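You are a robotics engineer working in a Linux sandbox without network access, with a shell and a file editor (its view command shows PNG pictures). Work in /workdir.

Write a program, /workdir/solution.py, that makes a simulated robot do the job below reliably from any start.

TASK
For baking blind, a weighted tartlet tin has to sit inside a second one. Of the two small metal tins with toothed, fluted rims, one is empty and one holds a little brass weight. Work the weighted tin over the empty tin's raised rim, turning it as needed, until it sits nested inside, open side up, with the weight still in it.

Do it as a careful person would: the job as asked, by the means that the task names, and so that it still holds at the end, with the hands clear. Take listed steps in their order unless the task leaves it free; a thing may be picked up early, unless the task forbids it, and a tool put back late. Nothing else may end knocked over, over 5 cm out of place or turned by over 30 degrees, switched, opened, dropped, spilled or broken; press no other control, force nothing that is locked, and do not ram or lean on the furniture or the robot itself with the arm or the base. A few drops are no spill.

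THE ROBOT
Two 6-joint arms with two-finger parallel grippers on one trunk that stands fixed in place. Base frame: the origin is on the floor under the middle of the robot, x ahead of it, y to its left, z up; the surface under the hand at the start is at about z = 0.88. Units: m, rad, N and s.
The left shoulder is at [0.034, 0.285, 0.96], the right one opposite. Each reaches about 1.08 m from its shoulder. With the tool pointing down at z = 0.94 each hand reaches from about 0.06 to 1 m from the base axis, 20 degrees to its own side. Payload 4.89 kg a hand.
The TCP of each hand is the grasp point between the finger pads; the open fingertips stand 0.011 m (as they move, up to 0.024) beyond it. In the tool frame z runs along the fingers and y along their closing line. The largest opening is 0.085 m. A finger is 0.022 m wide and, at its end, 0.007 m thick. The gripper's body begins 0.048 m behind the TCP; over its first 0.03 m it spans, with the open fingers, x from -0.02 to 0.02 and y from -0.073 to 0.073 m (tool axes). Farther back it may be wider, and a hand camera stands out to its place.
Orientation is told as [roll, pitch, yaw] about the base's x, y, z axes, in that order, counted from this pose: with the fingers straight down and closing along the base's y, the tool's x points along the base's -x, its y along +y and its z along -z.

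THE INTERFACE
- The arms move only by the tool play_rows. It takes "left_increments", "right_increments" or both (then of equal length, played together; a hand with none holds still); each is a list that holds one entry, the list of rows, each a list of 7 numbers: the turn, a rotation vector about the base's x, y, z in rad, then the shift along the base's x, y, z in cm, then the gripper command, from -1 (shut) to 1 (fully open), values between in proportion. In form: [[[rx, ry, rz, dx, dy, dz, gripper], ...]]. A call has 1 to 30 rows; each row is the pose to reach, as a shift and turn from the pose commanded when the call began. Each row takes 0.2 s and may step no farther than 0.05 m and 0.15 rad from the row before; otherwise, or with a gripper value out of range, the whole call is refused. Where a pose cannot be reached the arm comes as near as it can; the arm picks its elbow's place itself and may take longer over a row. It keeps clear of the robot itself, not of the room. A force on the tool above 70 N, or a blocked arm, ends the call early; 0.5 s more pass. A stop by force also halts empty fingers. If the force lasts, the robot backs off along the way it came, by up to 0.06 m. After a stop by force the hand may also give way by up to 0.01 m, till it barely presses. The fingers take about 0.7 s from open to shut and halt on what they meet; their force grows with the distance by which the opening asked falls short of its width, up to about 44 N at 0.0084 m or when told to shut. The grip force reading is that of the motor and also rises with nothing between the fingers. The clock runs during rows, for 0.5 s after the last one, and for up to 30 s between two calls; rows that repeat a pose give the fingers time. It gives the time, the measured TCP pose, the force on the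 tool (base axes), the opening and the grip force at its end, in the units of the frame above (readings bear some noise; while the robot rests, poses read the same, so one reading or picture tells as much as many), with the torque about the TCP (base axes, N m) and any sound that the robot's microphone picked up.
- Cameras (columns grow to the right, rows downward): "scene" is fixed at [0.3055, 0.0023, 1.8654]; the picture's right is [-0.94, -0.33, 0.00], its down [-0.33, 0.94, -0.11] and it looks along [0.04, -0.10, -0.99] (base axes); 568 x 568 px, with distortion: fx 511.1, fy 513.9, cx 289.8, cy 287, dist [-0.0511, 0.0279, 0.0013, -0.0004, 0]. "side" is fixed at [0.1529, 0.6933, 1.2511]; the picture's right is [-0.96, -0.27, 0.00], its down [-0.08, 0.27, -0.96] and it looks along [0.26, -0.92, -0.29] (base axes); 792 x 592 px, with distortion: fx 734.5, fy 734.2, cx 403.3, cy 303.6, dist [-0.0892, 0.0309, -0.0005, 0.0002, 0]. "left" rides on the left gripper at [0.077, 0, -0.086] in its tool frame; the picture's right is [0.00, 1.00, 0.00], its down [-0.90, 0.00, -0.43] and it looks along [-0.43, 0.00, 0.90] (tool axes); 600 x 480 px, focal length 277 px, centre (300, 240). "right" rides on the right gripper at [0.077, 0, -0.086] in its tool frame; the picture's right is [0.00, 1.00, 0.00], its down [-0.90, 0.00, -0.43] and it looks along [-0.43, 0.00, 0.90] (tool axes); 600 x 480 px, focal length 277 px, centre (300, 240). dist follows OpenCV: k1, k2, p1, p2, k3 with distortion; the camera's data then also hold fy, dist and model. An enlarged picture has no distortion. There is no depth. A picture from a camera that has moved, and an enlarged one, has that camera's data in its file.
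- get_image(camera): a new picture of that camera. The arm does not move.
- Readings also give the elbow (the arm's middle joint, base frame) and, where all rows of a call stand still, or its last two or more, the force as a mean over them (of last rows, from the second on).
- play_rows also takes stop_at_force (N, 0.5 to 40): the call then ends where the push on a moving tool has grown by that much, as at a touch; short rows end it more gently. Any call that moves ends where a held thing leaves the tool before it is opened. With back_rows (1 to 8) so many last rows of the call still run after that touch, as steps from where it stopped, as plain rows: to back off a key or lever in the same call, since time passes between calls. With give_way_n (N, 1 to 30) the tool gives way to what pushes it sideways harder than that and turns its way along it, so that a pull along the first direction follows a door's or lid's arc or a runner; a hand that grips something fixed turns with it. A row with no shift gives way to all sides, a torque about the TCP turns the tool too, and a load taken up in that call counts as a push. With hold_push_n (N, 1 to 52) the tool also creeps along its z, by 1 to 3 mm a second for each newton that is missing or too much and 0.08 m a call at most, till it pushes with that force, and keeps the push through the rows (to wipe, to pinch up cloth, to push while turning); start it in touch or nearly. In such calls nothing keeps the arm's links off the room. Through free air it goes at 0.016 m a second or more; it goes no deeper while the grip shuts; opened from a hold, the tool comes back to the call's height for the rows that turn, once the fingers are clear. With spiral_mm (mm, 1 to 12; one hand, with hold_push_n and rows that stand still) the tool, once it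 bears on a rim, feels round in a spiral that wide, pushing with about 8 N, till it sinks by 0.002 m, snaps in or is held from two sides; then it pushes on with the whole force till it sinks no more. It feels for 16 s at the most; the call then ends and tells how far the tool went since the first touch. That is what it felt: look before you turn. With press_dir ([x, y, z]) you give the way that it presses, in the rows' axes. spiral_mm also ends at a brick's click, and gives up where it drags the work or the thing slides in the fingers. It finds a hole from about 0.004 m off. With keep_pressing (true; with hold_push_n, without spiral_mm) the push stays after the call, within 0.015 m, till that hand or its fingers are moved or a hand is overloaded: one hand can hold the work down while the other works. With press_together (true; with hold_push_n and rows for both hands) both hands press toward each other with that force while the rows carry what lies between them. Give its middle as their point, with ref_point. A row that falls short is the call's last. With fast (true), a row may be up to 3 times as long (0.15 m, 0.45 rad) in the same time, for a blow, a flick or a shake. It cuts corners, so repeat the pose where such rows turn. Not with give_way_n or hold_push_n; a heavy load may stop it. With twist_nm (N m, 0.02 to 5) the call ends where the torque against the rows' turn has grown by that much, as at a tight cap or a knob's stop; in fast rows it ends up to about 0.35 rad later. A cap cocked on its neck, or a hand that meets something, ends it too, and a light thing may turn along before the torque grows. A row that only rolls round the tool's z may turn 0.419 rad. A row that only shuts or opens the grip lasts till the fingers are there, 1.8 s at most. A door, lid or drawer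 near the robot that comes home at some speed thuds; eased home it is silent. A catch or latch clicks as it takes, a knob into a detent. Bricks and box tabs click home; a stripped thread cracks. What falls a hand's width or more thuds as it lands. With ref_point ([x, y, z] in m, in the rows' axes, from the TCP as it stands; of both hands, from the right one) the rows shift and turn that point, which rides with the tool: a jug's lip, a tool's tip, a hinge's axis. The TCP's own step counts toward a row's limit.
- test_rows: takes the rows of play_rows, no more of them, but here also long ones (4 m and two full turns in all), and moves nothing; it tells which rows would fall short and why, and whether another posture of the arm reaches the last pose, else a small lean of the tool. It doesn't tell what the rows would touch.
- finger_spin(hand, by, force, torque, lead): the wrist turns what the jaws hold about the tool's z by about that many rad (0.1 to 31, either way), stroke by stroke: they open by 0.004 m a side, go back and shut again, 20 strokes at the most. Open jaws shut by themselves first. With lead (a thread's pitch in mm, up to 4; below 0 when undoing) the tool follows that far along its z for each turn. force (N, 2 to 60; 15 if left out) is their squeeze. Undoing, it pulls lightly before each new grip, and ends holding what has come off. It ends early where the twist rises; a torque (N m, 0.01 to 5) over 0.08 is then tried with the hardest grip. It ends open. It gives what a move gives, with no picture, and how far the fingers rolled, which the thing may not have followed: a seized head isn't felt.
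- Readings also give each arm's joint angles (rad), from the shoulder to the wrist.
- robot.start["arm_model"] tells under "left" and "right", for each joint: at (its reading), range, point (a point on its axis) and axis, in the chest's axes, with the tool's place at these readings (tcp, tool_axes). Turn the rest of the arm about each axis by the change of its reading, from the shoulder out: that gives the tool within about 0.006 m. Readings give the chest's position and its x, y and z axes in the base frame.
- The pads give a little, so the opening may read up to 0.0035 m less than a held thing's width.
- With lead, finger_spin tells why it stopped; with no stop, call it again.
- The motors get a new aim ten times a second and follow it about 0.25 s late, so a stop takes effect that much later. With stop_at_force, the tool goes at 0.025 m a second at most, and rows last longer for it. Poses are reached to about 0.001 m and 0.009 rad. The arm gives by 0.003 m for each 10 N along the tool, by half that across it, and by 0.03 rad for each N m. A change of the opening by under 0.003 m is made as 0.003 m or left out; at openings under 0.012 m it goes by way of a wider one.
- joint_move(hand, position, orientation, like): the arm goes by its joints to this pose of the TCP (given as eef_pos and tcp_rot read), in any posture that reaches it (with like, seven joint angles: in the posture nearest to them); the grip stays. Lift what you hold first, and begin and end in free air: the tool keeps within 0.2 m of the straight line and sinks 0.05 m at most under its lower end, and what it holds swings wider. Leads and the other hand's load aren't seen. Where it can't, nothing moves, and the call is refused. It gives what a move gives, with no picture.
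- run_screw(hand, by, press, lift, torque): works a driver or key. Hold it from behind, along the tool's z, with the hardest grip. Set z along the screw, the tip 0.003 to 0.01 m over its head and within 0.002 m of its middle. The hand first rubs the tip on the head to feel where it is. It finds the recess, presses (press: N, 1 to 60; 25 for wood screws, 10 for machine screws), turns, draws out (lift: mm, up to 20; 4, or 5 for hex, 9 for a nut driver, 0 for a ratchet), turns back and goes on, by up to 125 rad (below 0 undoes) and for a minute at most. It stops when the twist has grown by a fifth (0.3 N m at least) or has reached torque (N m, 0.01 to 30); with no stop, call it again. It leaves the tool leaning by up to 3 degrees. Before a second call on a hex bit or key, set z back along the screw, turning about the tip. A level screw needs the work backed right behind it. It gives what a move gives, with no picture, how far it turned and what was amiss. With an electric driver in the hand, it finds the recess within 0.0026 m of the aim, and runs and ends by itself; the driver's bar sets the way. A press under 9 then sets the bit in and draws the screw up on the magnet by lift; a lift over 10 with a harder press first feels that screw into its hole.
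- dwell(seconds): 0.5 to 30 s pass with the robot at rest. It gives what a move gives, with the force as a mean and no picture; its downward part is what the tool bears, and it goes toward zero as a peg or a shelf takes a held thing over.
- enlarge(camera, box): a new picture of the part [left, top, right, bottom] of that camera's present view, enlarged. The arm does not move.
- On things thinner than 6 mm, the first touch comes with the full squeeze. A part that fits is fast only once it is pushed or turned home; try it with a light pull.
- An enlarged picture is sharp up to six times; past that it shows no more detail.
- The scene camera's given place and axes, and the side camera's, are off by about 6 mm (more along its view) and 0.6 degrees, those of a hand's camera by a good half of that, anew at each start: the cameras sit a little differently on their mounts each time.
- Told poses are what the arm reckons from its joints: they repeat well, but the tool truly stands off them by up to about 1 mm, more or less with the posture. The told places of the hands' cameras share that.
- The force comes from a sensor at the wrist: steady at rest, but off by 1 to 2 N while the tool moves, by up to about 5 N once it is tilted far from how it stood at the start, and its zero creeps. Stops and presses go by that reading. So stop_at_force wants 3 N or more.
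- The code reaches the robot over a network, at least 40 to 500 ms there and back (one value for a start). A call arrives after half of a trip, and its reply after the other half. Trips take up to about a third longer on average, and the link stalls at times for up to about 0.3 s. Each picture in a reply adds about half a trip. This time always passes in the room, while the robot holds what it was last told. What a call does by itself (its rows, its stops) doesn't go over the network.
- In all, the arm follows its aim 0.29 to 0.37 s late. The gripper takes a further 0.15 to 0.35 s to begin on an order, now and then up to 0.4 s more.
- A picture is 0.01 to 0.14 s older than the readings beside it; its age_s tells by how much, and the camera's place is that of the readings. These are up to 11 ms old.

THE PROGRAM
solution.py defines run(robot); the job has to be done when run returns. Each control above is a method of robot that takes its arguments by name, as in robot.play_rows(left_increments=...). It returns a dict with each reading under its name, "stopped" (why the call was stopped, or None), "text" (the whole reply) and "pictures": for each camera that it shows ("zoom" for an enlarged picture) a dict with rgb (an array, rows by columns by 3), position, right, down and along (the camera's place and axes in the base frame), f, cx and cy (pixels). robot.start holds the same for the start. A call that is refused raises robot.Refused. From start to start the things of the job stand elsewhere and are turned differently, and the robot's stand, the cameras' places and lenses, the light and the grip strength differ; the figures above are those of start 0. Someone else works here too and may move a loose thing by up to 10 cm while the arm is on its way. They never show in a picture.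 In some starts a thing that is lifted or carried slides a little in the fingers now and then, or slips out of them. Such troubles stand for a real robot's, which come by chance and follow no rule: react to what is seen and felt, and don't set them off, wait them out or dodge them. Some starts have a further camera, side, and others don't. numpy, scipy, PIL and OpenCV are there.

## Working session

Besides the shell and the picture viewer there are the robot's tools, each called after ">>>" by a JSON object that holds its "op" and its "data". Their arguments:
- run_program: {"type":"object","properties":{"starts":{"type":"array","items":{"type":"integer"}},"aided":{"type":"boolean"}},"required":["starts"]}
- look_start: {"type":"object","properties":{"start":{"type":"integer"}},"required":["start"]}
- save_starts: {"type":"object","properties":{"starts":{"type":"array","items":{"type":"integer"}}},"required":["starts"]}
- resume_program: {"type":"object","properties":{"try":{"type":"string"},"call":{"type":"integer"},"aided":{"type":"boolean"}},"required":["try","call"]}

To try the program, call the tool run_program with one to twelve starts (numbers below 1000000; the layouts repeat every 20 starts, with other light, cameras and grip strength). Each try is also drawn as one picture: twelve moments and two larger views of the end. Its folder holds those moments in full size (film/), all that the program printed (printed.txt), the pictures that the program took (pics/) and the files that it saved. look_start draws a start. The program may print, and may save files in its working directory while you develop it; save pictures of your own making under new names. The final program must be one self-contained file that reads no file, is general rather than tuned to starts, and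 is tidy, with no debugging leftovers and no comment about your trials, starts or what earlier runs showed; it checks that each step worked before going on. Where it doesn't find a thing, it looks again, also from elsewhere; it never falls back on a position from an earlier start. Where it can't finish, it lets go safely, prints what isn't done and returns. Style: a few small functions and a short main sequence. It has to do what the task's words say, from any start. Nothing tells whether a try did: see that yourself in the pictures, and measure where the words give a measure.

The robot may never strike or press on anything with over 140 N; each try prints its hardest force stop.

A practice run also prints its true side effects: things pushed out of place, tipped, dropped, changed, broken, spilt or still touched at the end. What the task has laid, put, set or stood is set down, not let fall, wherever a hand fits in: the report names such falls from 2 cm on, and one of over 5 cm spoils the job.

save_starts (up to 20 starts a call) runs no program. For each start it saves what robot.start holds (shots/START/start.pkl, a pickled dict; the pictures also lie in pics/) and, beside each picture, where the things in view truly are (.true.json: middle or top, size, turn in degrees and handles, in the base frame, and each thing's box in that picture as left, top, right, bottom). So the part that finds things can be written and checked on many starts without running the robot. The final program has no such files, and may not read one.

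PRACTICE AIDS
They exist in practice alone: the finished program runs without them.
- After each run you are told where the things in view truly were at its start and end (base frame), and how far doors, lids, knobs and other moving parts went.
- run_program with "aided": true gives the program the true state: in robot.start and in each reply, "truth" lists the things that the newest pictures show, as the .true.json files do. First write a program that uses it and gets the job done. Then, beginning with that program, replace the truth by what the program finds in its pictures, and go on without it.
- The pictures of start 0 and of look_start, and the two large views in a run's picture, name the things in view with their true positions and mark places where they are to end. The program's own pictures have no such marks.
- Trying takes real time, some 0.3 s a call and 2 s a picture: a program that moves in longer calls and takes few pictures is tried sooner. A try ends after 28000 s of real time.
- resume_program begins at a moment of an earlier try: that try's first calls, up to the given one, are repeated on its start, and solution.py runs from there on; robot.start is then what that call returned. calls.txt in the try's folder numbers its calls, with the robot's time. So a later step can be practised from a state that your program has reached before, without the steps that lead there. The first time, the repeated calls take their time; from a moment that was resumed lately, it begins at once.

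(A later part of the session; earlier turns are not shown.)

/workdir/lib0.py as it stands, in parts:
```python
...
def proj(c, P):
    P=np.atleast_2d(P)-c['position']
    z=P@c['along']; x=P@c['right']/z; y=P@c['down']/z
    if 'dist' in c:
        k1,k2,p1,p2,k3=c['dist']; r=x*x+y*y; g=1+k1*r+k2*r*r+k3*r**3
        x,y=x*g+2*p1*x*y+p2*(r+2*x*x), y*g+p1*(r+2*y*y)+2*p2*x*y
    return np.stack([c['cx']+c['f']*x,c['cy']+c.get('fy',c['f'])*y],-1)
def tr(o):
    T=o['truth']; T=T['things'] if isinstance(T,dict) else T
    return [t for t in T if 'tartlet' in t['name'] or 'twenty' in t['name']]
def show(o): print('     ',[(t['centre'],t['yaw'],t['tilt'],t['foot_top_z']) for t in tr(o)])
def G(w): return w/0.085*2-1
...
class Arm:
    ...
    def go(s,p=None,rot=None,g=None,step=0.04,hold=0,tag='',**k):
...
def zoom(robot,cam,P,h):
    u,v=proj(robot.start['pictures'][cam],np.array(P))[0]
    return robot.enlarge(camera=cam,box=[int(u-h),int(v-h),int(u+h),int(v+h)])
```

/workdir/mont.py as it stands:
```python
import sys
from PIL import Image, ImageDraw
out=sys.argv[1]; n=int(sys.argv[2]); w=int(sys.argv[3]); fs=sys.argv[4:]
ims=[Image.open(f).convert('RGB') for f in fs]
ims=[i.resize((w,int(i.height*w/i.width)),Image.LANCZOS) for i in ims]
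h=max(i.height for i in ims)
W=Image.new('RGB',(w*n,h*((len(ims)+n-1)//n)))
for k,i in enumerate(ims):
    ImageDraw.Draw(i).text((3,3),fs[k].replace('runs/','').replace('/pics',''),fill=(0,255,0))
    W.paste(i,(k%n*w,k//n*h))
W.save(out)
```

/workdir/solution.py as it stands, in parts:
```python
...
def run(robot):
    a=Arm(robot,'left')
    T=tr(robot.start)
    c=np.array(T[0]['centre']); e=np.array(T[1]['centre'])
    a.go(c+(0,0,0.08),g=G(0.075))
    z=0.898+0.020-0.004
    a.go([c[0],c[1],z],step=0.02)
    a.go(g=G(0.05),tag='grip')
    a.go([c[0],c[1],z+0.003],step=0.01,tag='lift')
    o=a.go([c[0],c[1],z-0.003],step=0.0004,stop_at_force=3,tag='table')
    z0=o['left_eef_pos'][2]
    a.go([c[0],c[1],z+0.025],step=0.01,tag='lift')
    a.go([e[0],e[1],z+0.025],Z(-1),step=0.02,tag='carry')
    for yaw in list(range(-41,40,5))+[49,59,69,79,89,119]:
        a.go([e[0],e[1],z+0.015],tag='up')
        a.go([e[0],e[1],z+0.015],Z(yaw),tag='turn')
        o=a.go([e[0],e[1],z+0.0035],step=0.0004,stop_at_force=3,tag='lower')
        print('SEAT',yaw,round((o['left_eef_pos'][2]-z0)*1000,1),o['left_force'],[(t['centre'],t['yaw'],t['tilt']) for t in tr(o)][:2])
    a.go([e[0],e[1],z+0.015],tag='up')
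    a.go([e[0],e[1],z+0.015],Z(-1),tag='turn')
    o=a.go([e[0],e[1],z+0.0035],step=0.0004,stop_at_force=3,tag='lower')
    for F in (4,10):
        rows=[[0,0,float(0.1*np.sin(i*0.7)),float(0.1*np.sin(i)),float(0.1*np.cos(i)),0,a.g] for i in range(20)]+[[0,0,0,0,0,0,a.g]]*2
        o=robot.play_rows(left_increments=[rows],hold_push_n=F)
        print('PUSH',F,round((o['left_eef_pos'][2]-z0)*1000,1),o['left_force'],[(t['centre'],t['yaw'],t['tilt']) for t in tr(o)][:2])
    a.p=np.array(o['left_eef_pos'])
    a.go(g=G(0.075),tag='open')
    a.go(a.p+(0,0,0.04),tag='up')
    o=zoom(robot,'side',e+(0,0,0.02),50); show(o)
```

```bash
cd /workdir; d=$(ls -d runs/* | tail -1); grep -E "SEAT|PUSH|table|grip" $d/printed.txt; tail -1 $d/printed.txt
```

```text
grip 5.7 [0.3507, 0.1005, 0.9182] [0.0, -0.004, 0.0] F [-1.7, 2.9, 11.6] [0.1, 0.09, 0.01] gap 0.049 5.7  []
table 11.0 [0.3501, 0.1005, 0.9127] [-0.002, -0.002, -0.002] F [0.0, 0.0, 0.6] [0.03, -0.01, 0.02] gap 0.05 0.0 stopped in row 16  []
SEAT -41 5.9 [-0.7, 0.1, 2.6] [([0.35, 0.092, 0.889], 120.0, 0), ([0.417, -0.137, 0.889], -121.0, 0)]
SEAT -36 6.1 [0.3, 0.1, 0.9] [([0.35, 0.092, 0.889], 120.0, 0), ([0.417, -0.137, 0.889], -121.0, 0)]
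SEAT -31 6.1 [-0.3, 0.0, 0.9] [([0.35, 0.092, 0.889], 120.0, 0), ([0.417, -0.137, 0.889], -121.0, 0)]
SEAT -26 6.2 [-0.1, 0.1, 2.9] [([0.35, 0.092, 0.889], 120.0, 0), ([0.417, -0.137, 0.889], -121.0, 0)]
SEAT -21 6.1 [-0.6, 0.1, 2.6] [([0.35, 0.092, 0.889], 120.0, 0), ([0.417, -0.137, 0.889], -121.0, 0)]
SEAT -16 6.1 [-0.4, -0.2, 0.8] [([0.35, 0.092, 0.889], 120.0, 0), ([0.417, -0.137, 0.889], -121.0, 0)]
SEAT -11 6.1 [-0.7, -0.5, 2.3] [([0.35, 0.092, 0.889], 120.0, 0), ([0.417, -0.137, 0.889], -121.0, 0)]
SEAT -6 6.2 [0.1, 0.4, 0.6] [([0.35, 0.092, 0.889], 120.0, 0), ([0.417, -0.137, 0.889], -121.0, 0)]
SEAT -1 5.6 [-0.1, 0.6, 1.1] [([0.35, 0.092, 0.889], 120.0, 0), ([0.417, -0.139, 0.889], -121.0, 1)]
SEAT 4 5.2 [-0.4, 0.3, 0.8] [([0.35, 0.092, 0.889], 120.0, 0), ([0.416, -0.143, 0.889], -120.0, 0)]
SEAT 9 4.8 [-0.7, 0.2, 0.2] [([0.35, 0.092, 0.889], 120.0, 0), ([0.416, -0.144, 0.89], -120.0, 2)]
SEAT 14 5.0 [-0.6, -0.2, 0.8] [([0.35, 0.092, 0.889], 120.0, 0), ([0.416, -0.144, 0.889], -120.0, 1)]
SEAT 19 4.7 [-1.0, 0.1, 0.9] [([0.35, 0.092, 0.889], 120.0, 0), ([0.417, -0.145, 0.889], -120.0, 1)]
SEAT 24 5.1 [-0.6, -0.2, 0.4] [([0.35, 0.092, 0.889], 120.0, 0), ([0.418, -0.145, 0.89], -120.0, 2)]
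SEAT 29 5.5 [0.0, -0.1, 2.5] [([0.35, 0.092, 0.889], 120.0, 0), ([0.418, -0.145, 0.889], -120.0, 0)]
SEAT 34 5.4 [0.1, 0.0, 2.3] [([0.35, 0.092, 0.889], 120.0, 0), ([0.418, -0.145, 0.889], -120.0, 1)]
SEAT 39 5.8 [0.3, 0.8, 1.7] [([0.35, 0.092, 0.889], 120.0, 0), ([0.418, -0.145, 0.889], -120.0, 1)]
SEAT 49 5.4 [0.5, 0.8, 2.4] [([0.35, 0.092, 0.889], 120.0, 0), ([0.418, -0.145, 0.889], -120.0, 1)]
SEAT 59 5.8 [0.4, 0.5, 1.9] [([0.35, 0.092, 0.889], 120.0, 0), ([0.418, -0.145, 0.889], -120.0, 2)]
SEAT 69 5.8 [0.2, 0.0, 2.5] [([0.35, 0.092, 0.889], 120.0, 0), ([0.418, -0.145, 0.889], -120.0, 1)]
SEAT 79 6.0 [-0.4, 0.1, 2.3] [([0.35, 0.092, 0.889], 120.0, 0), ([0.418, -0.145, 0.889], -120.0, 0)]
SEAT 89 6.1 [0.0, -0.1, 1.0] [([0.35, 0.092, 0.889], 120.0, 0), ([0.418, -0.145, 0.889], -120.0, 0)]
SEAT 119 5.6 [-0.6, 0.2, 2.1] [([0.35, 0.092, 0.889], 120.0, 0), ([0.418, -0.145, 0.889], -120.0, 1)]
PUSH 4 -7.6 [1.5, 0.1, 4.2] [([0.35, 0.092, 0.889], 120.0, 0), ([0.418, -0.152, 0.889], -121.0, 0)]
PUSH 10 -10.0 [0.1, -1.9, 10.4] [([0.35, 0.092, 0.889], 120.0, 0), ([0.418, -0.148, 0.889], -122.0, 0)]
      [([0.35, 0.092, 0.889], 120.0, 0, [0.88, 0.898]), ([0.417, -0.163, 0.889], -121.0, 0, [0.88, 0.898]), ([0.35, 0.091, 0.893], 90.0, 0, [0.884, 0.902])]
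```

```bash
cd /workdir; sed -i 's/z=0.898+0.020-0.004/z=0.9118/; s/^    z0=o\[/    if o["left_finger_gap"]<0.055: return\n    z0=o[/; s/list(range(-41,40,5))+\[49,59,69,79,89,119\]/[-31,-21,-16,-11,-6,-3,-1,1,4,9,14,19,29,44,59,89,119]/' solution.py
```

```text
(no output)
```

>>> {"op": "run_program", "data": {"starts": [0], "aided": true}}

```text
start 0: the program ran to its end; ended at 130 s after 66 calls; force stops 0; side effects: none; picture: runs/006_start0/film.png
truly, at the start (base frame, m): fluted tartlet tin middle [0.35, 0.1, 0.889], turned 120.0 degrees; fluted tartlet tin middle [0.417, -0.137, 0.889], turned -121.0 degrees; dial middle [0.57, -0.45, 0.928], turned to 0.0 degrees (shut 0.0, open 355.0); kitchen timer middle [0.57, -0.45, 0.897], turned -90.0 degrees; rice jug middle [0.708, -0.43, 0.925], turned -180.0 degrees; pudding basin middle [0.58, -0.19, 0.908], turned 90.0 degrees; lettuce leaf middle [0.588, 0.29, 0.912], turned 145.0 degrees; apple middle [0.583, 0.094, 0.909], turned 91.0 degrees; five hundred gram weight middle [0.75, -0.22, 0.906], turned -90.0 degrees; lettuce leaf middle [0.608, 0.3, 0.905], turned 120.0 degrees; salad bowl middle [0.61, 0.3, 0.91], turned 90.0 degrees; lettuce leaf middle [0.61, 0.3, 0.893], turned 90.0 degrees; two hundred gram weight middle [0.75, -0.158, 0.899], turned -90.0 degrees; twenty gram weight middle [0.35, 0.1, 0.893], turned 90.0 degrees; onion middle [0.586, -0.034, 0.91], turned 90.0 degrees; right balance pan middle [0.91, -0.215, 0.999], turned to -0.0 degrees (shut -12.0, open 12.0)
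truly, at the end (base frame, m): fluted tartlet tin middle [0.416, -0.137, 0.9], turned 119.0 degrees; fluted tartlet tin middle [0.416, -0.137, 0.889], turned -121.0 degrees; twenty gram weight middle [0.416, -0.137, 0.904], turned 89.0 degrees; pudding basin middle [0.58, -0.19, 0.908], turned 90.0 degrees; onion middle [0.586, -0.034, 0.91], turned 90.0 degrees; dial middle [0.57, -0.45, 0.928], turned to 0.0 degrees (shut 0.0, open 355.0); kitchen timer middle [0.57, -0.45, 0.897], turned -90.0 degrees; rice jug middle [0.708, -0.43, 0.925], turned -180.0 degrees; apple middle [0.583, 0.094, 0.909], turned 91.0 degrees; five hundred gram weight middle [0.75, -0.22, 0.906], turned -90.0 degrees; two hundred gram weight middle [0.75, -0.158, 0.899], turned -90.0 degrees; hundred gram weight middle [0.75, -0.096, 0.895], turned -90.0 degrees; fifty gram weight middle [0.75, -0.034, 0.892], turned -90.0 degrees; right balance pan middle [0.91, -0.215, 0.999], turned to -0.0 degrees (shut -12.0, open 12.0); kitchen scale tare button middle [0.844, -0.485, 0.899], slid to -0.0 (shut 0.0, open 0.002); nutcracker lever middle [0.62, -0.75, 1.122], turned to -95.0 degrees (shut -95.0, open 3.0)
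truly, parts that move: dial turns from 0 (shut) to 355 (open) degrees: 0 at the start, 0 to 0 on the way, 0 at the end; right balance pan turns from -12 (shut) to 12 (open) degrees: -0 at the start, -0 to -0 on the way, -0 at the end; kitchen scale tare button slides from 0 (shut) to 2 (open) mm: -0 at the start, -0 to -0 on the way, -0 at the end; nutcracker lever turns from -95 (shut) to 3 (open) degrees: -95 at the start, -95 to -95 on the way, -95 at the end
 25.8 stopped in row 11  []
SEAT 44 11.0 [0.0, 0.1, -0.1] [([0.417, -0.137, 0.9], 164.0, 0), ([0.417, -0.137, 0.889], -121.0, 0)]
up 90.5 [0.4164, -0.1371, 0.9265] [0.002, 0.0, 0.766] F [-0.6, 0.3, -0.3] [-0.03, -0.09, 0.01] gap 0.0572 25.7  []
turn 91.9 [0.4166, -0.1371, 0.9264] [0.002, 0.0, 1.026] F [-0.7, 0.4, -0.6] [-0.03, -0.09, 0.01] gap 0.0572 25.2  []
lower 95.1 [0.4168, -0.1373, 0.9233] [0.002, 0.0, 1.026] F [-0.3, -0.1, 1.0] [0.01, -0.07, 0.01] gap 0.0572 25.8 stopped in row 13  []
SEAT 59 10.7 [-0.3, -0.1, 1.0] [([0.416, -0.137, 0.9], 179.0, 0), ([0.417, -0.137, 0.889], -121.0, 0)]
up 96.1 [0.4166, -0.137, 0.9267] [0.002, 0.0, 1.026] F [-0.4, 0.1, 0.2] [-0.01, -0.06, 0.0] gap 0.0572 25.5  []
turn 97.9 [0.4166, -0.1371, 0.9263] [0.003, 0.0, 1.552] F [-0.2, 0.1, -0.1] [-0.01, -0.05, 0.0] gap 0.0572 25.6  []
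lower 101.4 [0.4168, -0.1372, 0.9238] [0.003, 0.0, 1.55] F [0.1, 0.1, 0.6] [-0.02, -0.02, 0.01] gap 0.0572 26.0 stopped in row 14  []
SEAT 89 11.2 [0.1, 0.1, 0.6] [([0.416, -0.138, 0.9], -151.0, 0), ([0.417, -0.138, 0.889], -121.0, 0)]
up 102.4 [0.4174, -0.1367, 0.9266] [0.003, 0.0, 1.55] F [-0.4, 0.3, -0.5] [-0.03, -0.06, 0.01] gap 0.0572 25.4  []
turn 104.1 [0.4177, -0.1369, 0.9271] [0.003, 0.0, 2.073] F [-0.1, -0.2, -0.6] [0.03, -0.01, 0.02] gap 0.0572 26.0  []
lower 107.3 [0.4172, -0.1364, 0.9235] [0.003, 0.0, 2.075] F [-0.2, -0.5, 0.6] [0.05, -0.06, 0.0] gap 0.0572 25.6 stopped in row 13  []
SEAT 119 10.9 [-0.2, -0.5, 0.6] [([0.417, -0.137, 0.9], -121.0, 0), ([0.417, -0.137, 0.889], -121.0, 0)]
up 108.3 [0.4175, -0.1373, 0.9259] [0.003, 0.0, 2.075] F [0.1, 0.1, -0.2] [-0.01, 0.01, -0.01] gap 0.0572 25.3  []
turn 112.7 [0.4173, -0.1374, 0.9262] [0.003, 0.0, -0.019] F [0.1, 0.0, -0.4] [0.03, 0.01, 0.01] gap 0.0572 25.6  []
lower 116.2 [0.4176, -0.1373, 0.9232] [0.004, 0.0, -0.018] F [0.4, -0.3, 0.4] [0.03, 0.03, 0.02] gap 0.0572 25.9 stopped in row 14  []
PUSH 4 10.6 [-0.2, -1.1, 2.7] [([0.416, -0.137, 0.9], 119.0, 0), ([0.416, -0.137, 0.889], -121.0, 0)]
PUSH 10 10.6 [-0.8, 0.5, 8.7] [([0.416, -0.137, 0.9], 119.0, 0), ([0.417, -0.137, 0.889], -121.0, 0)]
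open 128.3 [0.4172, -0.1373, 0.9232] [0.0, -0.004, -0.019] F [-0.6, 0.4, -0.5] [-0.03, -0.1, 0.02] gap 0.0756 0.0  []
up 129.5 [0.4169, -0.137, 0.9589] [0.0, -0.004, -0.019] F [-0.2, -0.1, 0.0] [0.01, -0.03, 0.01] gap 0.0756 0.1  []
      [([0.416, -0.137, 0.9], 119.0, 0, [0.891, 0.908]), ([0.416, -0.137, 0.889], -121.0, 0, [0.88, 0.898]), ([0.416, -0.137, 0.904], 89.0, 0, [0.895, 0.913])]
```

```bash
cd /workdir; d=$(ls -d runs/* | tail -1); grep -E "SEAT|PUSH|table|grip" $d/printed.txt; tail -1 $d/printed.txt
```

```text
grip 6.0 [0.3506, 0.0998, 0.9126] [0.0, 0.0, -0.002] F [-1.4, -0.1, 3.0] [0.0, -0.14, 0.02] gap 0.0572 26.3  []
table 9.6 [0.3506, 0.0998, 0.9126] [0.0, 0.0, -0.002] F [-0.3, 0.2, 0.0] [-0.04, -0.07, 0.01] gap 0.0572 26.1 stopped in row 10  []
SEAT -31 11.3 [-0.2, 0.4, 1.1] [([0.416, -0.137, 0.9], 89.0, 0), ([0.416, -0.137, 0.889], -121.0, 0)]
SEAT -21 10.7 [-0.4, -0.2, 0.1] [([0.417, -0.137, 0.9], 99.0, 0), ([0.416, -0.137, 0.889], -121.0, 0)]
SEAT -16 10.9 [-0.4, -0.2, 0.7] [([0.417, -0.137, 0.9], 104.0, 0), ([0.417, -0.137, 0.889], -121.0, 0)]
SEAT -11 10.9 [-0.2, 0.2, 0.5] [([0.416, -0.137, 0.9], 109.0, 0), ([0.416, -0.137, 0.889], -121.0, 0)]
SEAT -6 10.8 [-0.1, 0.3, 0.7] [([0.416, -0.137, 0.9], 114.0, 0), ([0.416, -0.137, 0.889], -121.0, 0)]
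SEAT -3 10.7 [-0.2, 0.2, 0.4] [([0.416, -0.137, 0.9], 117.0, 0), ([0.416, -0.137, 0.889], -121.0, 0)]
SEAT -1 10.7 [-0.6, -0.3, 0.5] [([0.416, -0.137, 0.9], 119.0, 0), ([0.416, -0.137, 0.889], -121.0, 0)]
SEAT 1 10.9 [0.0, 0.0, 0.6] [([0.416, -0.137, 0.9], 121.0, 0), ([0.416, -0.137, 0.889], -121.0, 0)]
SEAT 4 10.8 [0.2, 0.0, 1.1] [([0.417, -0.137, 0.9], 124.0, 0), ([0.417, -0.137, 0.889], -121.0, 0)]
SEAT 9 10.7 [-0.3, -0.3, 0.5] [([0.417, -0.137, 0.9], 129.0, 0), ([0.417, -0.137, 0.889], -121.0, 0)]
SEAT 14 11.0 [-0.5, 0.5, 0.6] [([0.417, -0.137, 0.9], 134.0, 0), ([0.417, -0.137, 0.889], -121.0, 0)]
SEAT 19 10.7 [0.1, -0.1, 0.3] [([0.416, -0.137, 0.9], 139.0, 0), ([0.416, -0.137, 0.889], -121.0, 0)]
SEAT 29 11.2 [-0.2, -0.3, 0.7] [([0.416, -0.137, 0.9], 149.0, 0), ([0.416, -0.137, 0.889], -121.0, 0)]
SEAT 44 11.0 [0.0, 0.1, -0.1] [([0.417, -0.137, 0.9], 164.0, 0), ([0.417, -0.137, 0.889], -121.0, 0)]
SEAT 59 10.7 [-0.3, -0.1, 1.0] [([0.416, -0.137, 0.9], 179.0, 0), ([0.417, -0.137, 0.889], -121.0, 0)]
SEAT 89 11.2 [0.1, 0.1, 0.6] [([0.416, -0.138, 0.9], -151.0, 0), ([0.417, -0.138, 0.889], -121.0, 0)]
SEAT 119 10.9 [-0.2, -0.5, 0.6] [([0.417, -0.137, 0.9], -121.0, 0), ([0.417, -0.137, 0.889], -121.0, 0)]
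PUSH 4 10.6 [-0.2, -1.1, 2.7] [([0.416, -0.137, 0.9], 119.0, 0), ([0.416, -0.137, 0.889], -121.0, 0)]
PUSH 10 10.6 [-0.8, 0.5, 8.7] [([0.416, -0.137, 0.9], 119.0, 0), ([0.417, -0.137, 0.889], -121.0, 0)]
      [([0.416, -0.137, 0.9], 119.0, 0, [0.891, 0.908]), ([0.416, -0.137, 0.889], -121.0, 0, [0.88, 0.898]), ([0.416, -0.137, 0.904], 89.0, 0, [0.895, 0.913])]
```

```bash
cd /workdir; cat lib0.py > solution.py; cat >> solution.py <<'E'
def run(robot):
    T=tr(robot.start)
    c=np.array(T[0]['centre']); e=np.array(T[1]['centre'])
    a=Arm(robot,'right')
    def ori(yaw,t): return R.from_euler('yz',[-t,yaw],degrees=True)
    for t in (0,15,25):
        rows=[[*map(float,ori(y,t).as_rotvec()),*map(float,(np.array([q[0],q[1],0.93])-a.p)*100),1] for q,y in ((c,15),(e,15),(e,45))]
        o=robot.test_rows(right_increments=[rows])
        print('TEST',t,o)
    spot=np.array([0.74,0.10,0.93])
    a.go(spot+(0,0,0.1),ori(30,0))
    for t in (0,15,30,45):
        for w in (0.085,0.076,0.057):
            a.go(spot-(0,0,0.015),ori(30,t),g=G(w),step=0.02)
            o=a.go(spot-(0,0,0.045),step=0.001,stop_at_force=3)
            print('TOUCH',t,w,o['right_eef_pos'],o['right_force'],o['right_finger_gap'])
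        zoom(robot,'side',spot,110)
    a.go(spot+(0,0,0.1),ori(30,30))
E
sed -i 's/step=0.001,stop_at_force=3)/step=0.0011,stop_at_force=3)/' solution.py
```

```text
(no output)
```

>>> {"op": "run_program", "data": {"starts": [1], "aided": true}}

```text
start 1: the program ran to its end; ended at 94 s after 33 calls; force stops 0; side effects: none; picture: runs/007_start1/film.png
truly, at the start (base frame, m): fluted tartlet tin middle [0.884, 0.035, 0.889], turned 165.0 degrees; fluted tartlet tin middle [0.947, -0.033, 0.889], turned -149.0 degrees; sponge middle [0.739, 0.414, 0.895]; churn crank middle [0.762, 0.58, 0.99], turned to -0.1 degrees (shut 0.0, open 360.0); lettuce leaf middle [0.919, 0.338, 0.912], turned -170.0 degrees; lettuce leaf middle [0.925, 0.359, 0.905], turned 165.0 degrees; salad bowl middle [0.926, 0.361, 0.91], turned 135.0 degrees; lettuce leaf middle [0.926, 0.361, 0.893], turned 135.0 degrees; butter churn middle [0.757, 0.587, 0.98], turned -45.0 degrees; twenty gram weight middle [0.884, 0.035, 0.893], turned 135.0 degrees
truly, at the end (base frame, m): fluted tartlet tin middle [0.884, 0.035, 0.889], turned 165.0 degrees; fluted tartlet tin middle [0.947, -0.033, 0.889], turned -149.0 degrees; twenty gram weight middle [0.884, 0.035, 0.893], turned 135.0 degrees; lettuce leaf middle [0.919, 0.338, 0.912], turned -170.0 degrees; sponge middle [0.739, 0.414, 0.895]; lettuce leaf middle [0.925, 0.359, 0.905], turned 165.0 degrees; salad bowl middle [0.926, 0.361, 0.91], turned 135.0 degrees; apple middle [1.053, 0.196, 0.909], turned 136.0 degrees; lettuce leaf middle [0.926, 0.361, 0.893], turned 135.0 degrees; churn crank middle [0.762, 0.58, 0.99], turned to -0.1 degrees (shut 0.0, open 360.0); onion middle [1.146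, 0.107, 0.91], turned 135.0 degrees; butter churn middle [0.757, 0.587, 0.98], turned -45.0 degrees
truly, parts that move: churn crank turns from 0 (shut) to 360 (open) degrees: -0.1 at the start, -0.1 to -0.1 on the way, -0.1 at the end
8, -1.2, -1.2] [0.19, 0.08, 0.05] gap 0.0764 0.0  []
 43.3 [0.7402, 0.1, 0.8945] [-0.004, -0.26, 0.524] F [0.5, -1.0, -0.7] [0.17, 0.04, 0.06] gap 0.0764 0.1 stopped in row 23  []
TOUCH 15 0.076 [0.7402, 0.1, 0.8945] [0.5, -1.0, -0.7] 0.0764
 45.4 [0.7401, 0.0999, 0.9148] [-0.002, -0.264, 0.524] F [0.0, -1.0, -1.8] [0.18, -0.07, 0.03] gap 0.0573 0.1  []
 49.8 [0.7395, 0.0999, 0.8996] [-0.002, -0.262, 0.524] F [0.3, -1.3, -0.1] [0.2, 0.01, 0.08] gap 0.0573 0.3 stopped in row 17  []
TOUCH 15 0.057 [0.7395, 0.0999, 0.8996] [0.3, -1.3, -0.1] 0.0573
 52.1 [0.7402, 0.0992, 0.915] [-0.002, -0.524, 0.524] F [0.7, -1.8, -2.9] [0.34, -0.09, 0.12] gap 0.0851 0.0  []
 57.9 [0.7407, 0.1002, 0.8928] [-0.003, -0.522, 0.524] F [0.3, -2.6, -1.5] [0.43, -0.13, 0.2] gap 0.0851 0.0 stopped in row 24  []
TOUCH 30 0.085 [0.7407, 0.1002, 0.8928] [0.3, -2.6, -1.5] 0.0851
 59.5 [0.7396, 0.1001, 0.9148] [-0.002, -0.522, 0.524] F [0.9, -1.5, -3.3] [0.32, -0.09, 0.11] gap 0.0764 0.0  []
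 64.6 [0.74, 0.1001, 0.8957] [-0.003, -0.522, 0.524] F [1.3, -1.8, -2.3] [0.32, -0.05, 0.19] gap 0.0764 0.3 stopped in row 21  []
TOUCH 30 0.076 [0.74, 0.1001, 0.8957] [1.3, -1.8, -2.3] 0.0764
 66.5 [0.7395, 0.0999, 0.9151] [-0.003, -0.522, 0.524] F [1.1, -2.0, -3.0] [0.38, -0.06, 0.15] gap 0.0573 0.1  []
 70.6 [0.7399, 0.0999, 0.9001] [-0.004, -0.522, 0.526] F [0.4, -2.1, -2.0] [0.38, -0.12, 0.16] gap 0.0575 0.3 stopped in row 16  []
TOUCH 30 0.057 [0.7399, 0.0999, 0.9001] [0.4, -2.1, -2.0] 0.0575
 72.9 [0.7399, 0.1, 0.9153] [0.005, -0.784, 0.518] F [1.2, -2.5, -3.8] [0.47, -0.19, 0.27] gap 0.0851 0.0  []
 78.3 [0.74, 0.1001, 0.8936] [0.003, -0.784, 0.52] F [1.1, -2.9, -3.1] [0.49, -0.21, 0.32] gap 0.0851 0.1 stopped in row 23  []
TOUCH 45 0.085 [0.74, 0.1001, 0.8936] [1.1, -2.9, -3.1] 0.0851
 80.4 [0.74, 0.1, 0.9153] [0.005, -0.784, 0.518] F [0.6, -3.1, -4.2] [0.56, -0.29, 0.27] gap 0.0764 0.1  []
 85.5 [0.7401, 0.1002, 0.8959] [0.002, -0.784, 0.52] F [1.0, -3.2, -2.8] [0.5, -0.23, 0.33] gap 0.0764 0.1 stopped in row 21  []
TOUCH 45 0.076 [0.7401, 0.1002, 0.8959] [1.0, -3.2, -2.8] 0.0764
 87.4 [0.7393, 0.0993, 0.9148] [0.004, -0.784, 0.52] F [1.5, -2.3, -4.1] [0.48, -0.19, 0.25] gap 0.0573 0.0  []
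 91.8 [0.7396, 0.0994, 0.8995] [0.004, -0.784, 0.52] F [0.9, -2.0, -2.9] [0.42, -0.24, 0.25] gap 0.0575 0.2 stopped in row 18  []
TOUCH 45 0.057 [0.7396, 0.0994, 0.8995] [0.9, -2.0, -2.9] 0.0575
 94.2 [0.7396, 0.0993, 1.0299] [0.002, -0.52, 0.522] F [1.0, -1.6, -2.6] [0.31, -0.04, 0.11] gap 0.0575 0.0  []
```

```bash
cd /workdir; d=$(ls -d runs/* | tail -1); grep -E "TOUCH|TEST" $d/printed.txt | sed "s/'truth.*//" | cut -c1-1100;  python3 mont.py v/m.png 2 600 $(ls $d/pics/*zoom.png)
```

```text
TEST 0 {'stopped': None, 'text': 'right hand would fall short: row 1, 2, 3 (row 1: joint 3 at its end (1 is at the shoulder); short by 0.057 m and 0.017 rad; no clear posture reaches the last pose from here)', 'right hand would fall short': 'row 1, 2, 3 (row 1: joint 3 at its end (1 is at the shoulder); short by 0.057 m and 0.017 rad; no clear posture reaches the last pose from here)', 
TEST 15 {'stopped': None, 'text': 'right hand would fall short: row 3 (row 3: joint 3 at its end (1 is at the shoulder); short by 0.002 m and 0.14 rad; no clear posture reaches the last pose from here; it does with the tool turned by [0.367, -0.367, 0.0] rad about the base axes)', 'right hand would fall short': 'row 3 (row 3: joint 3 at its end (1 is at the shoulder); short by 0.002 m and 0.14 rad; no clear posture reaches the last pose from here; it does with the tool turned by [0.367, -0.367, 0.0] rad about the base axes)', 
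TEST 25 {'stopped': None, 'text': 'every row is in reach', 'every row is in reach': '', 
TOUCH 0 0.085 [0.7399, 0.0999, 0.8889] [0.3, 0.5, 0.6] 0.0851
TOUCH 0 0.076 [0.7403, 0.1001, 0.8922] [-0.4, 0.5, 0.8] 0.0764
TOUCH 0 0.057 [0.7398, 0.1001, 0.8976] [0.2, -0.2, 0.8] 0.0575
TOUCH 15 0.085 [0.7398, 0.1001, 0.8913] [0.6, -0.6, -0.2] 0.0851
TOUCH 15 0.076 [0.7402, 0.1, 0.8945] [0.5, -1.0, -0.7] 0.0764
TOUCH 15 0.057 [0.7395, 0.0999, 0.8996] [0.3, -1.3, -0.1] 0.0573
TOUCH 30 0.085 [0.7407, 0.1002, 0.8928] [0.3, -2.6, -1.5] 0.0851
TOUCH 30 0.076 [0.74, 0.1001, 0.8957] [1.3, -1.8, -2.3] 0.0764
TOUCH 30 0.057 [0.7399, 0.0999, 0.9001] [0.4, -2.1, -2.0] 0.0575
TOUCH 45 0.085 [0.74, 0.1001, 0.8936] [1.1, -2.9, -3.1] 0.0851
TOUCH 45 0.076 [0.7401, 0.1002, 0.8959] [1.0, -3.2, -2.8] 0.0764
TOUCH 45 0.057 [0.7396, 0.0994, 0.8995] [0.9, -2.0, -2.9] 0.0575
```

View /workdir/v/m.png

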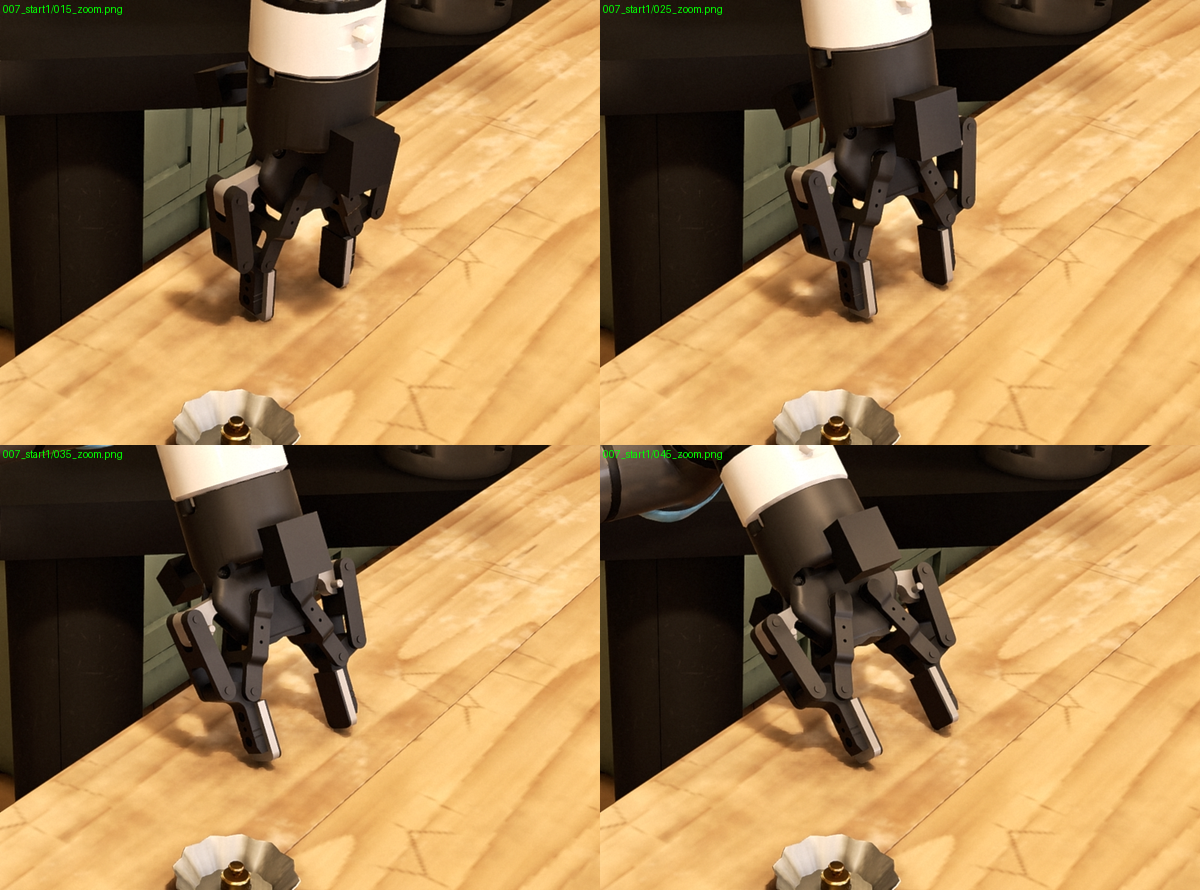

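```bash
cd /workdir; cat lib0.py > solution.py; cat >> solution.py <<'E'
LOG=[]
def ori(yaw,t): return R.from_euler('yz',[-t,yaw],degrees=True)
def state(o):
    T=tr(o); return [t for t in T if 'tart' in t['name']],[t for t in T if 'twenty' in t['name']]
def snap(robot,tag,cam,P=None,r=0.05):
    o=robot.get_image(camera=cam); c=o['pictures'][cam]
    LOG.append((tag,'full',c,tr(o)))
    for k,Q in enumerate(P or []):
        u,v=proj(c,np.array(Q))[0]; h=r*c['f']/((np.array(Q)-c['position'])@c['along'])
        H,W=c['rgb'].shape[:2]
        try:
            z=robot.enlarge(camera=cam,box=[max(0,int(u-h)),max(0,int(v-h)),min(W,int(u+h)),min(H,int(v+h))])
            LOG.append((tag,f'zoom{k}',z['pictures']['zoom'],tr(z)))
        except robot.Refused as e: print('refused',e)
    print('SNAP',tag,o.get('time_s')); show(o)
    return o
def run(robot):
    try: job(robot)
    finally: pickle.dump(LOG,open('log.pkl','wb'))
def job(robot):
    known=state(robot.start)[0]
    def upd(o):
        t=state(o)[0]
        if len(t)==2: known[:]=t
        return np.array(known[0]['centre']),np.array(known[1]['centre'])
    c,e=upd(robot.start); up=np.array([0,0,1.])
    snap(robot,'scene','scene',[c,e],0.075)
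    base={'left':np.array([0.06,0.42]),'right':np.array([0.06,-0.42])}
    far={h:max(np.linalg.norm(q[:2]-b) for q in (c,e)) for h,b in base.items()}
    h=min(far,key=far.get); lean=0 if far[h]<0.8 else 30
    a=Arm(robot,h)
    go=a.go
    def go2(*x,**k):
        o=go(*x,**k); show(o); upd(o)
        if o['stopped'] and 'as much as' not in o['stopped']: print('STOP',o['stopped'])
        extra=[l for l in o['text'].split('\n') if not l.startswith(('left','right','chest','time','stopped'))]
        if extra: print('EXTRA',extra)
        return o
    d=(c+e)[:2]/2-base[h]; pref=np.degrees(np.arctan2(d[1],d[0])) if lean else 0
    def pose(q,yaw,dz):
        t=np.radians(lean); y=np.radians(yaw)
        return np.array([q[0]-0.010*np.sin(t)*np.cos(y),q[1]-0.010*np.sin(t)*np.sin(y),0.890+0.0176*np.cos(t)+0.01*np.sin(t)+dz]),ori(yaw,lean)
    go2(*pose(e,pref,0.09),tag='overE'); c,e=upd(snap(robot,'overE',h,[np.array(known[1]['centre'])]))
    go2(*pose(c,pref,0.09),tag='overW'); c,e=upd(snap(robot,'overW',h,[np.array(known[0]['centre'])]))
    for attempt in range(3):
        for k in range(3):
            yaw=(known[0]['yaw']-pref+30)%60-30+pref
            go2(*pose(c,yaw,0.035),g=1,tag='pre'); c2,e=upd(snap(robot,'pre',h,[c]))
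            if np.linalg.norm(c2-c)<0.003: break
            c=c2
        dz=c[2]-0.889
        go2(*pose(c,yaw,dz),step=0.01,tag='down')
        o=go2(g=G(0.05),tag='grip')
        o=go2(*pose(c,yaw,0.027),step=0.008,tag='lift')
        c2,e=upd(snap(robot,'held',h,[c+up*0.03]))
        if o[h+'_finger_gap']>0.054:
            for k in range(3):
                y2=yaw+(known[1]['yaw']-known[0]['yaw']+30)%60-30
                o=go2(*pose(e,y2,0.027),step=0.02,tag='carry'); yaw=y2
                c2,e2=upd(snap(robot,'hover',h,[e+up*0.025],0.055))
                if np.linalg.norm(e2-e)<0.003 or o[h+'_finger_gap']<0.054: break
                e=e2
            snap(robot,'scenehover','scene')
        if o[h+'_finger_gap']>0.054:
            e3=e+(e-c2)*[1,1,0]
            go2(*pose(e3,yaw,0.024),tag='fix')
            o=go2(*pose(e3,yaw,0.005),step=0.001,stop_at_force=3,tag='lower')
        go2(g=G(0.074),tag='open')
        go2(a.p+up*0.035,tag='up')
        c,e=upd(snap(robot,'final',h,[np.array(known[0]['centre'])]))
        if np.linalg.norm((c-e)[:2])<0.003: break
    go2(a.p+up*0.08,tag='up')
    snap(robot,'finalhigh',h,[c])
    go2(robot.start[h+'_eef_pos'],R.identity(),tag='home')
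    snap(robot,'sceneend','scene',[c],0.075)
E
cp solution.py aided1.py
cat > trouble.py <<'E'
import sys,re,ast
for d in sys.argv[1:]:
    L=open(d+'/printed.txt').read().split('\n'); out=[]; last=None; tag=''
    for l in L:
        if l.startswith(('STOP','EXTRA','refused')): out.append(l[:160])
        elif l.startswith('      '):
            T=ast.literal_eval(l.strip()); s=' '.join(f"({t[0][0]*1000:.0f},{t[0][1]*1000:.0f},{t[0][2]*1000:.0f} y{t[1]:.0f} t{t[2]})" for t in T)
            if s!=last: out.append(f'{tag}: {s}')
            last=s
        elif l:
            w=l.split(); tag=' '.join(w[:2]); m=re.search(r'gap (\S+) (\S+)',l)
            if m: tag+=f' g{m[1]}/{m[2]}'
    print(d); print('\n'.join('  '+o for o in out))
E
```

```text
(no output)
```

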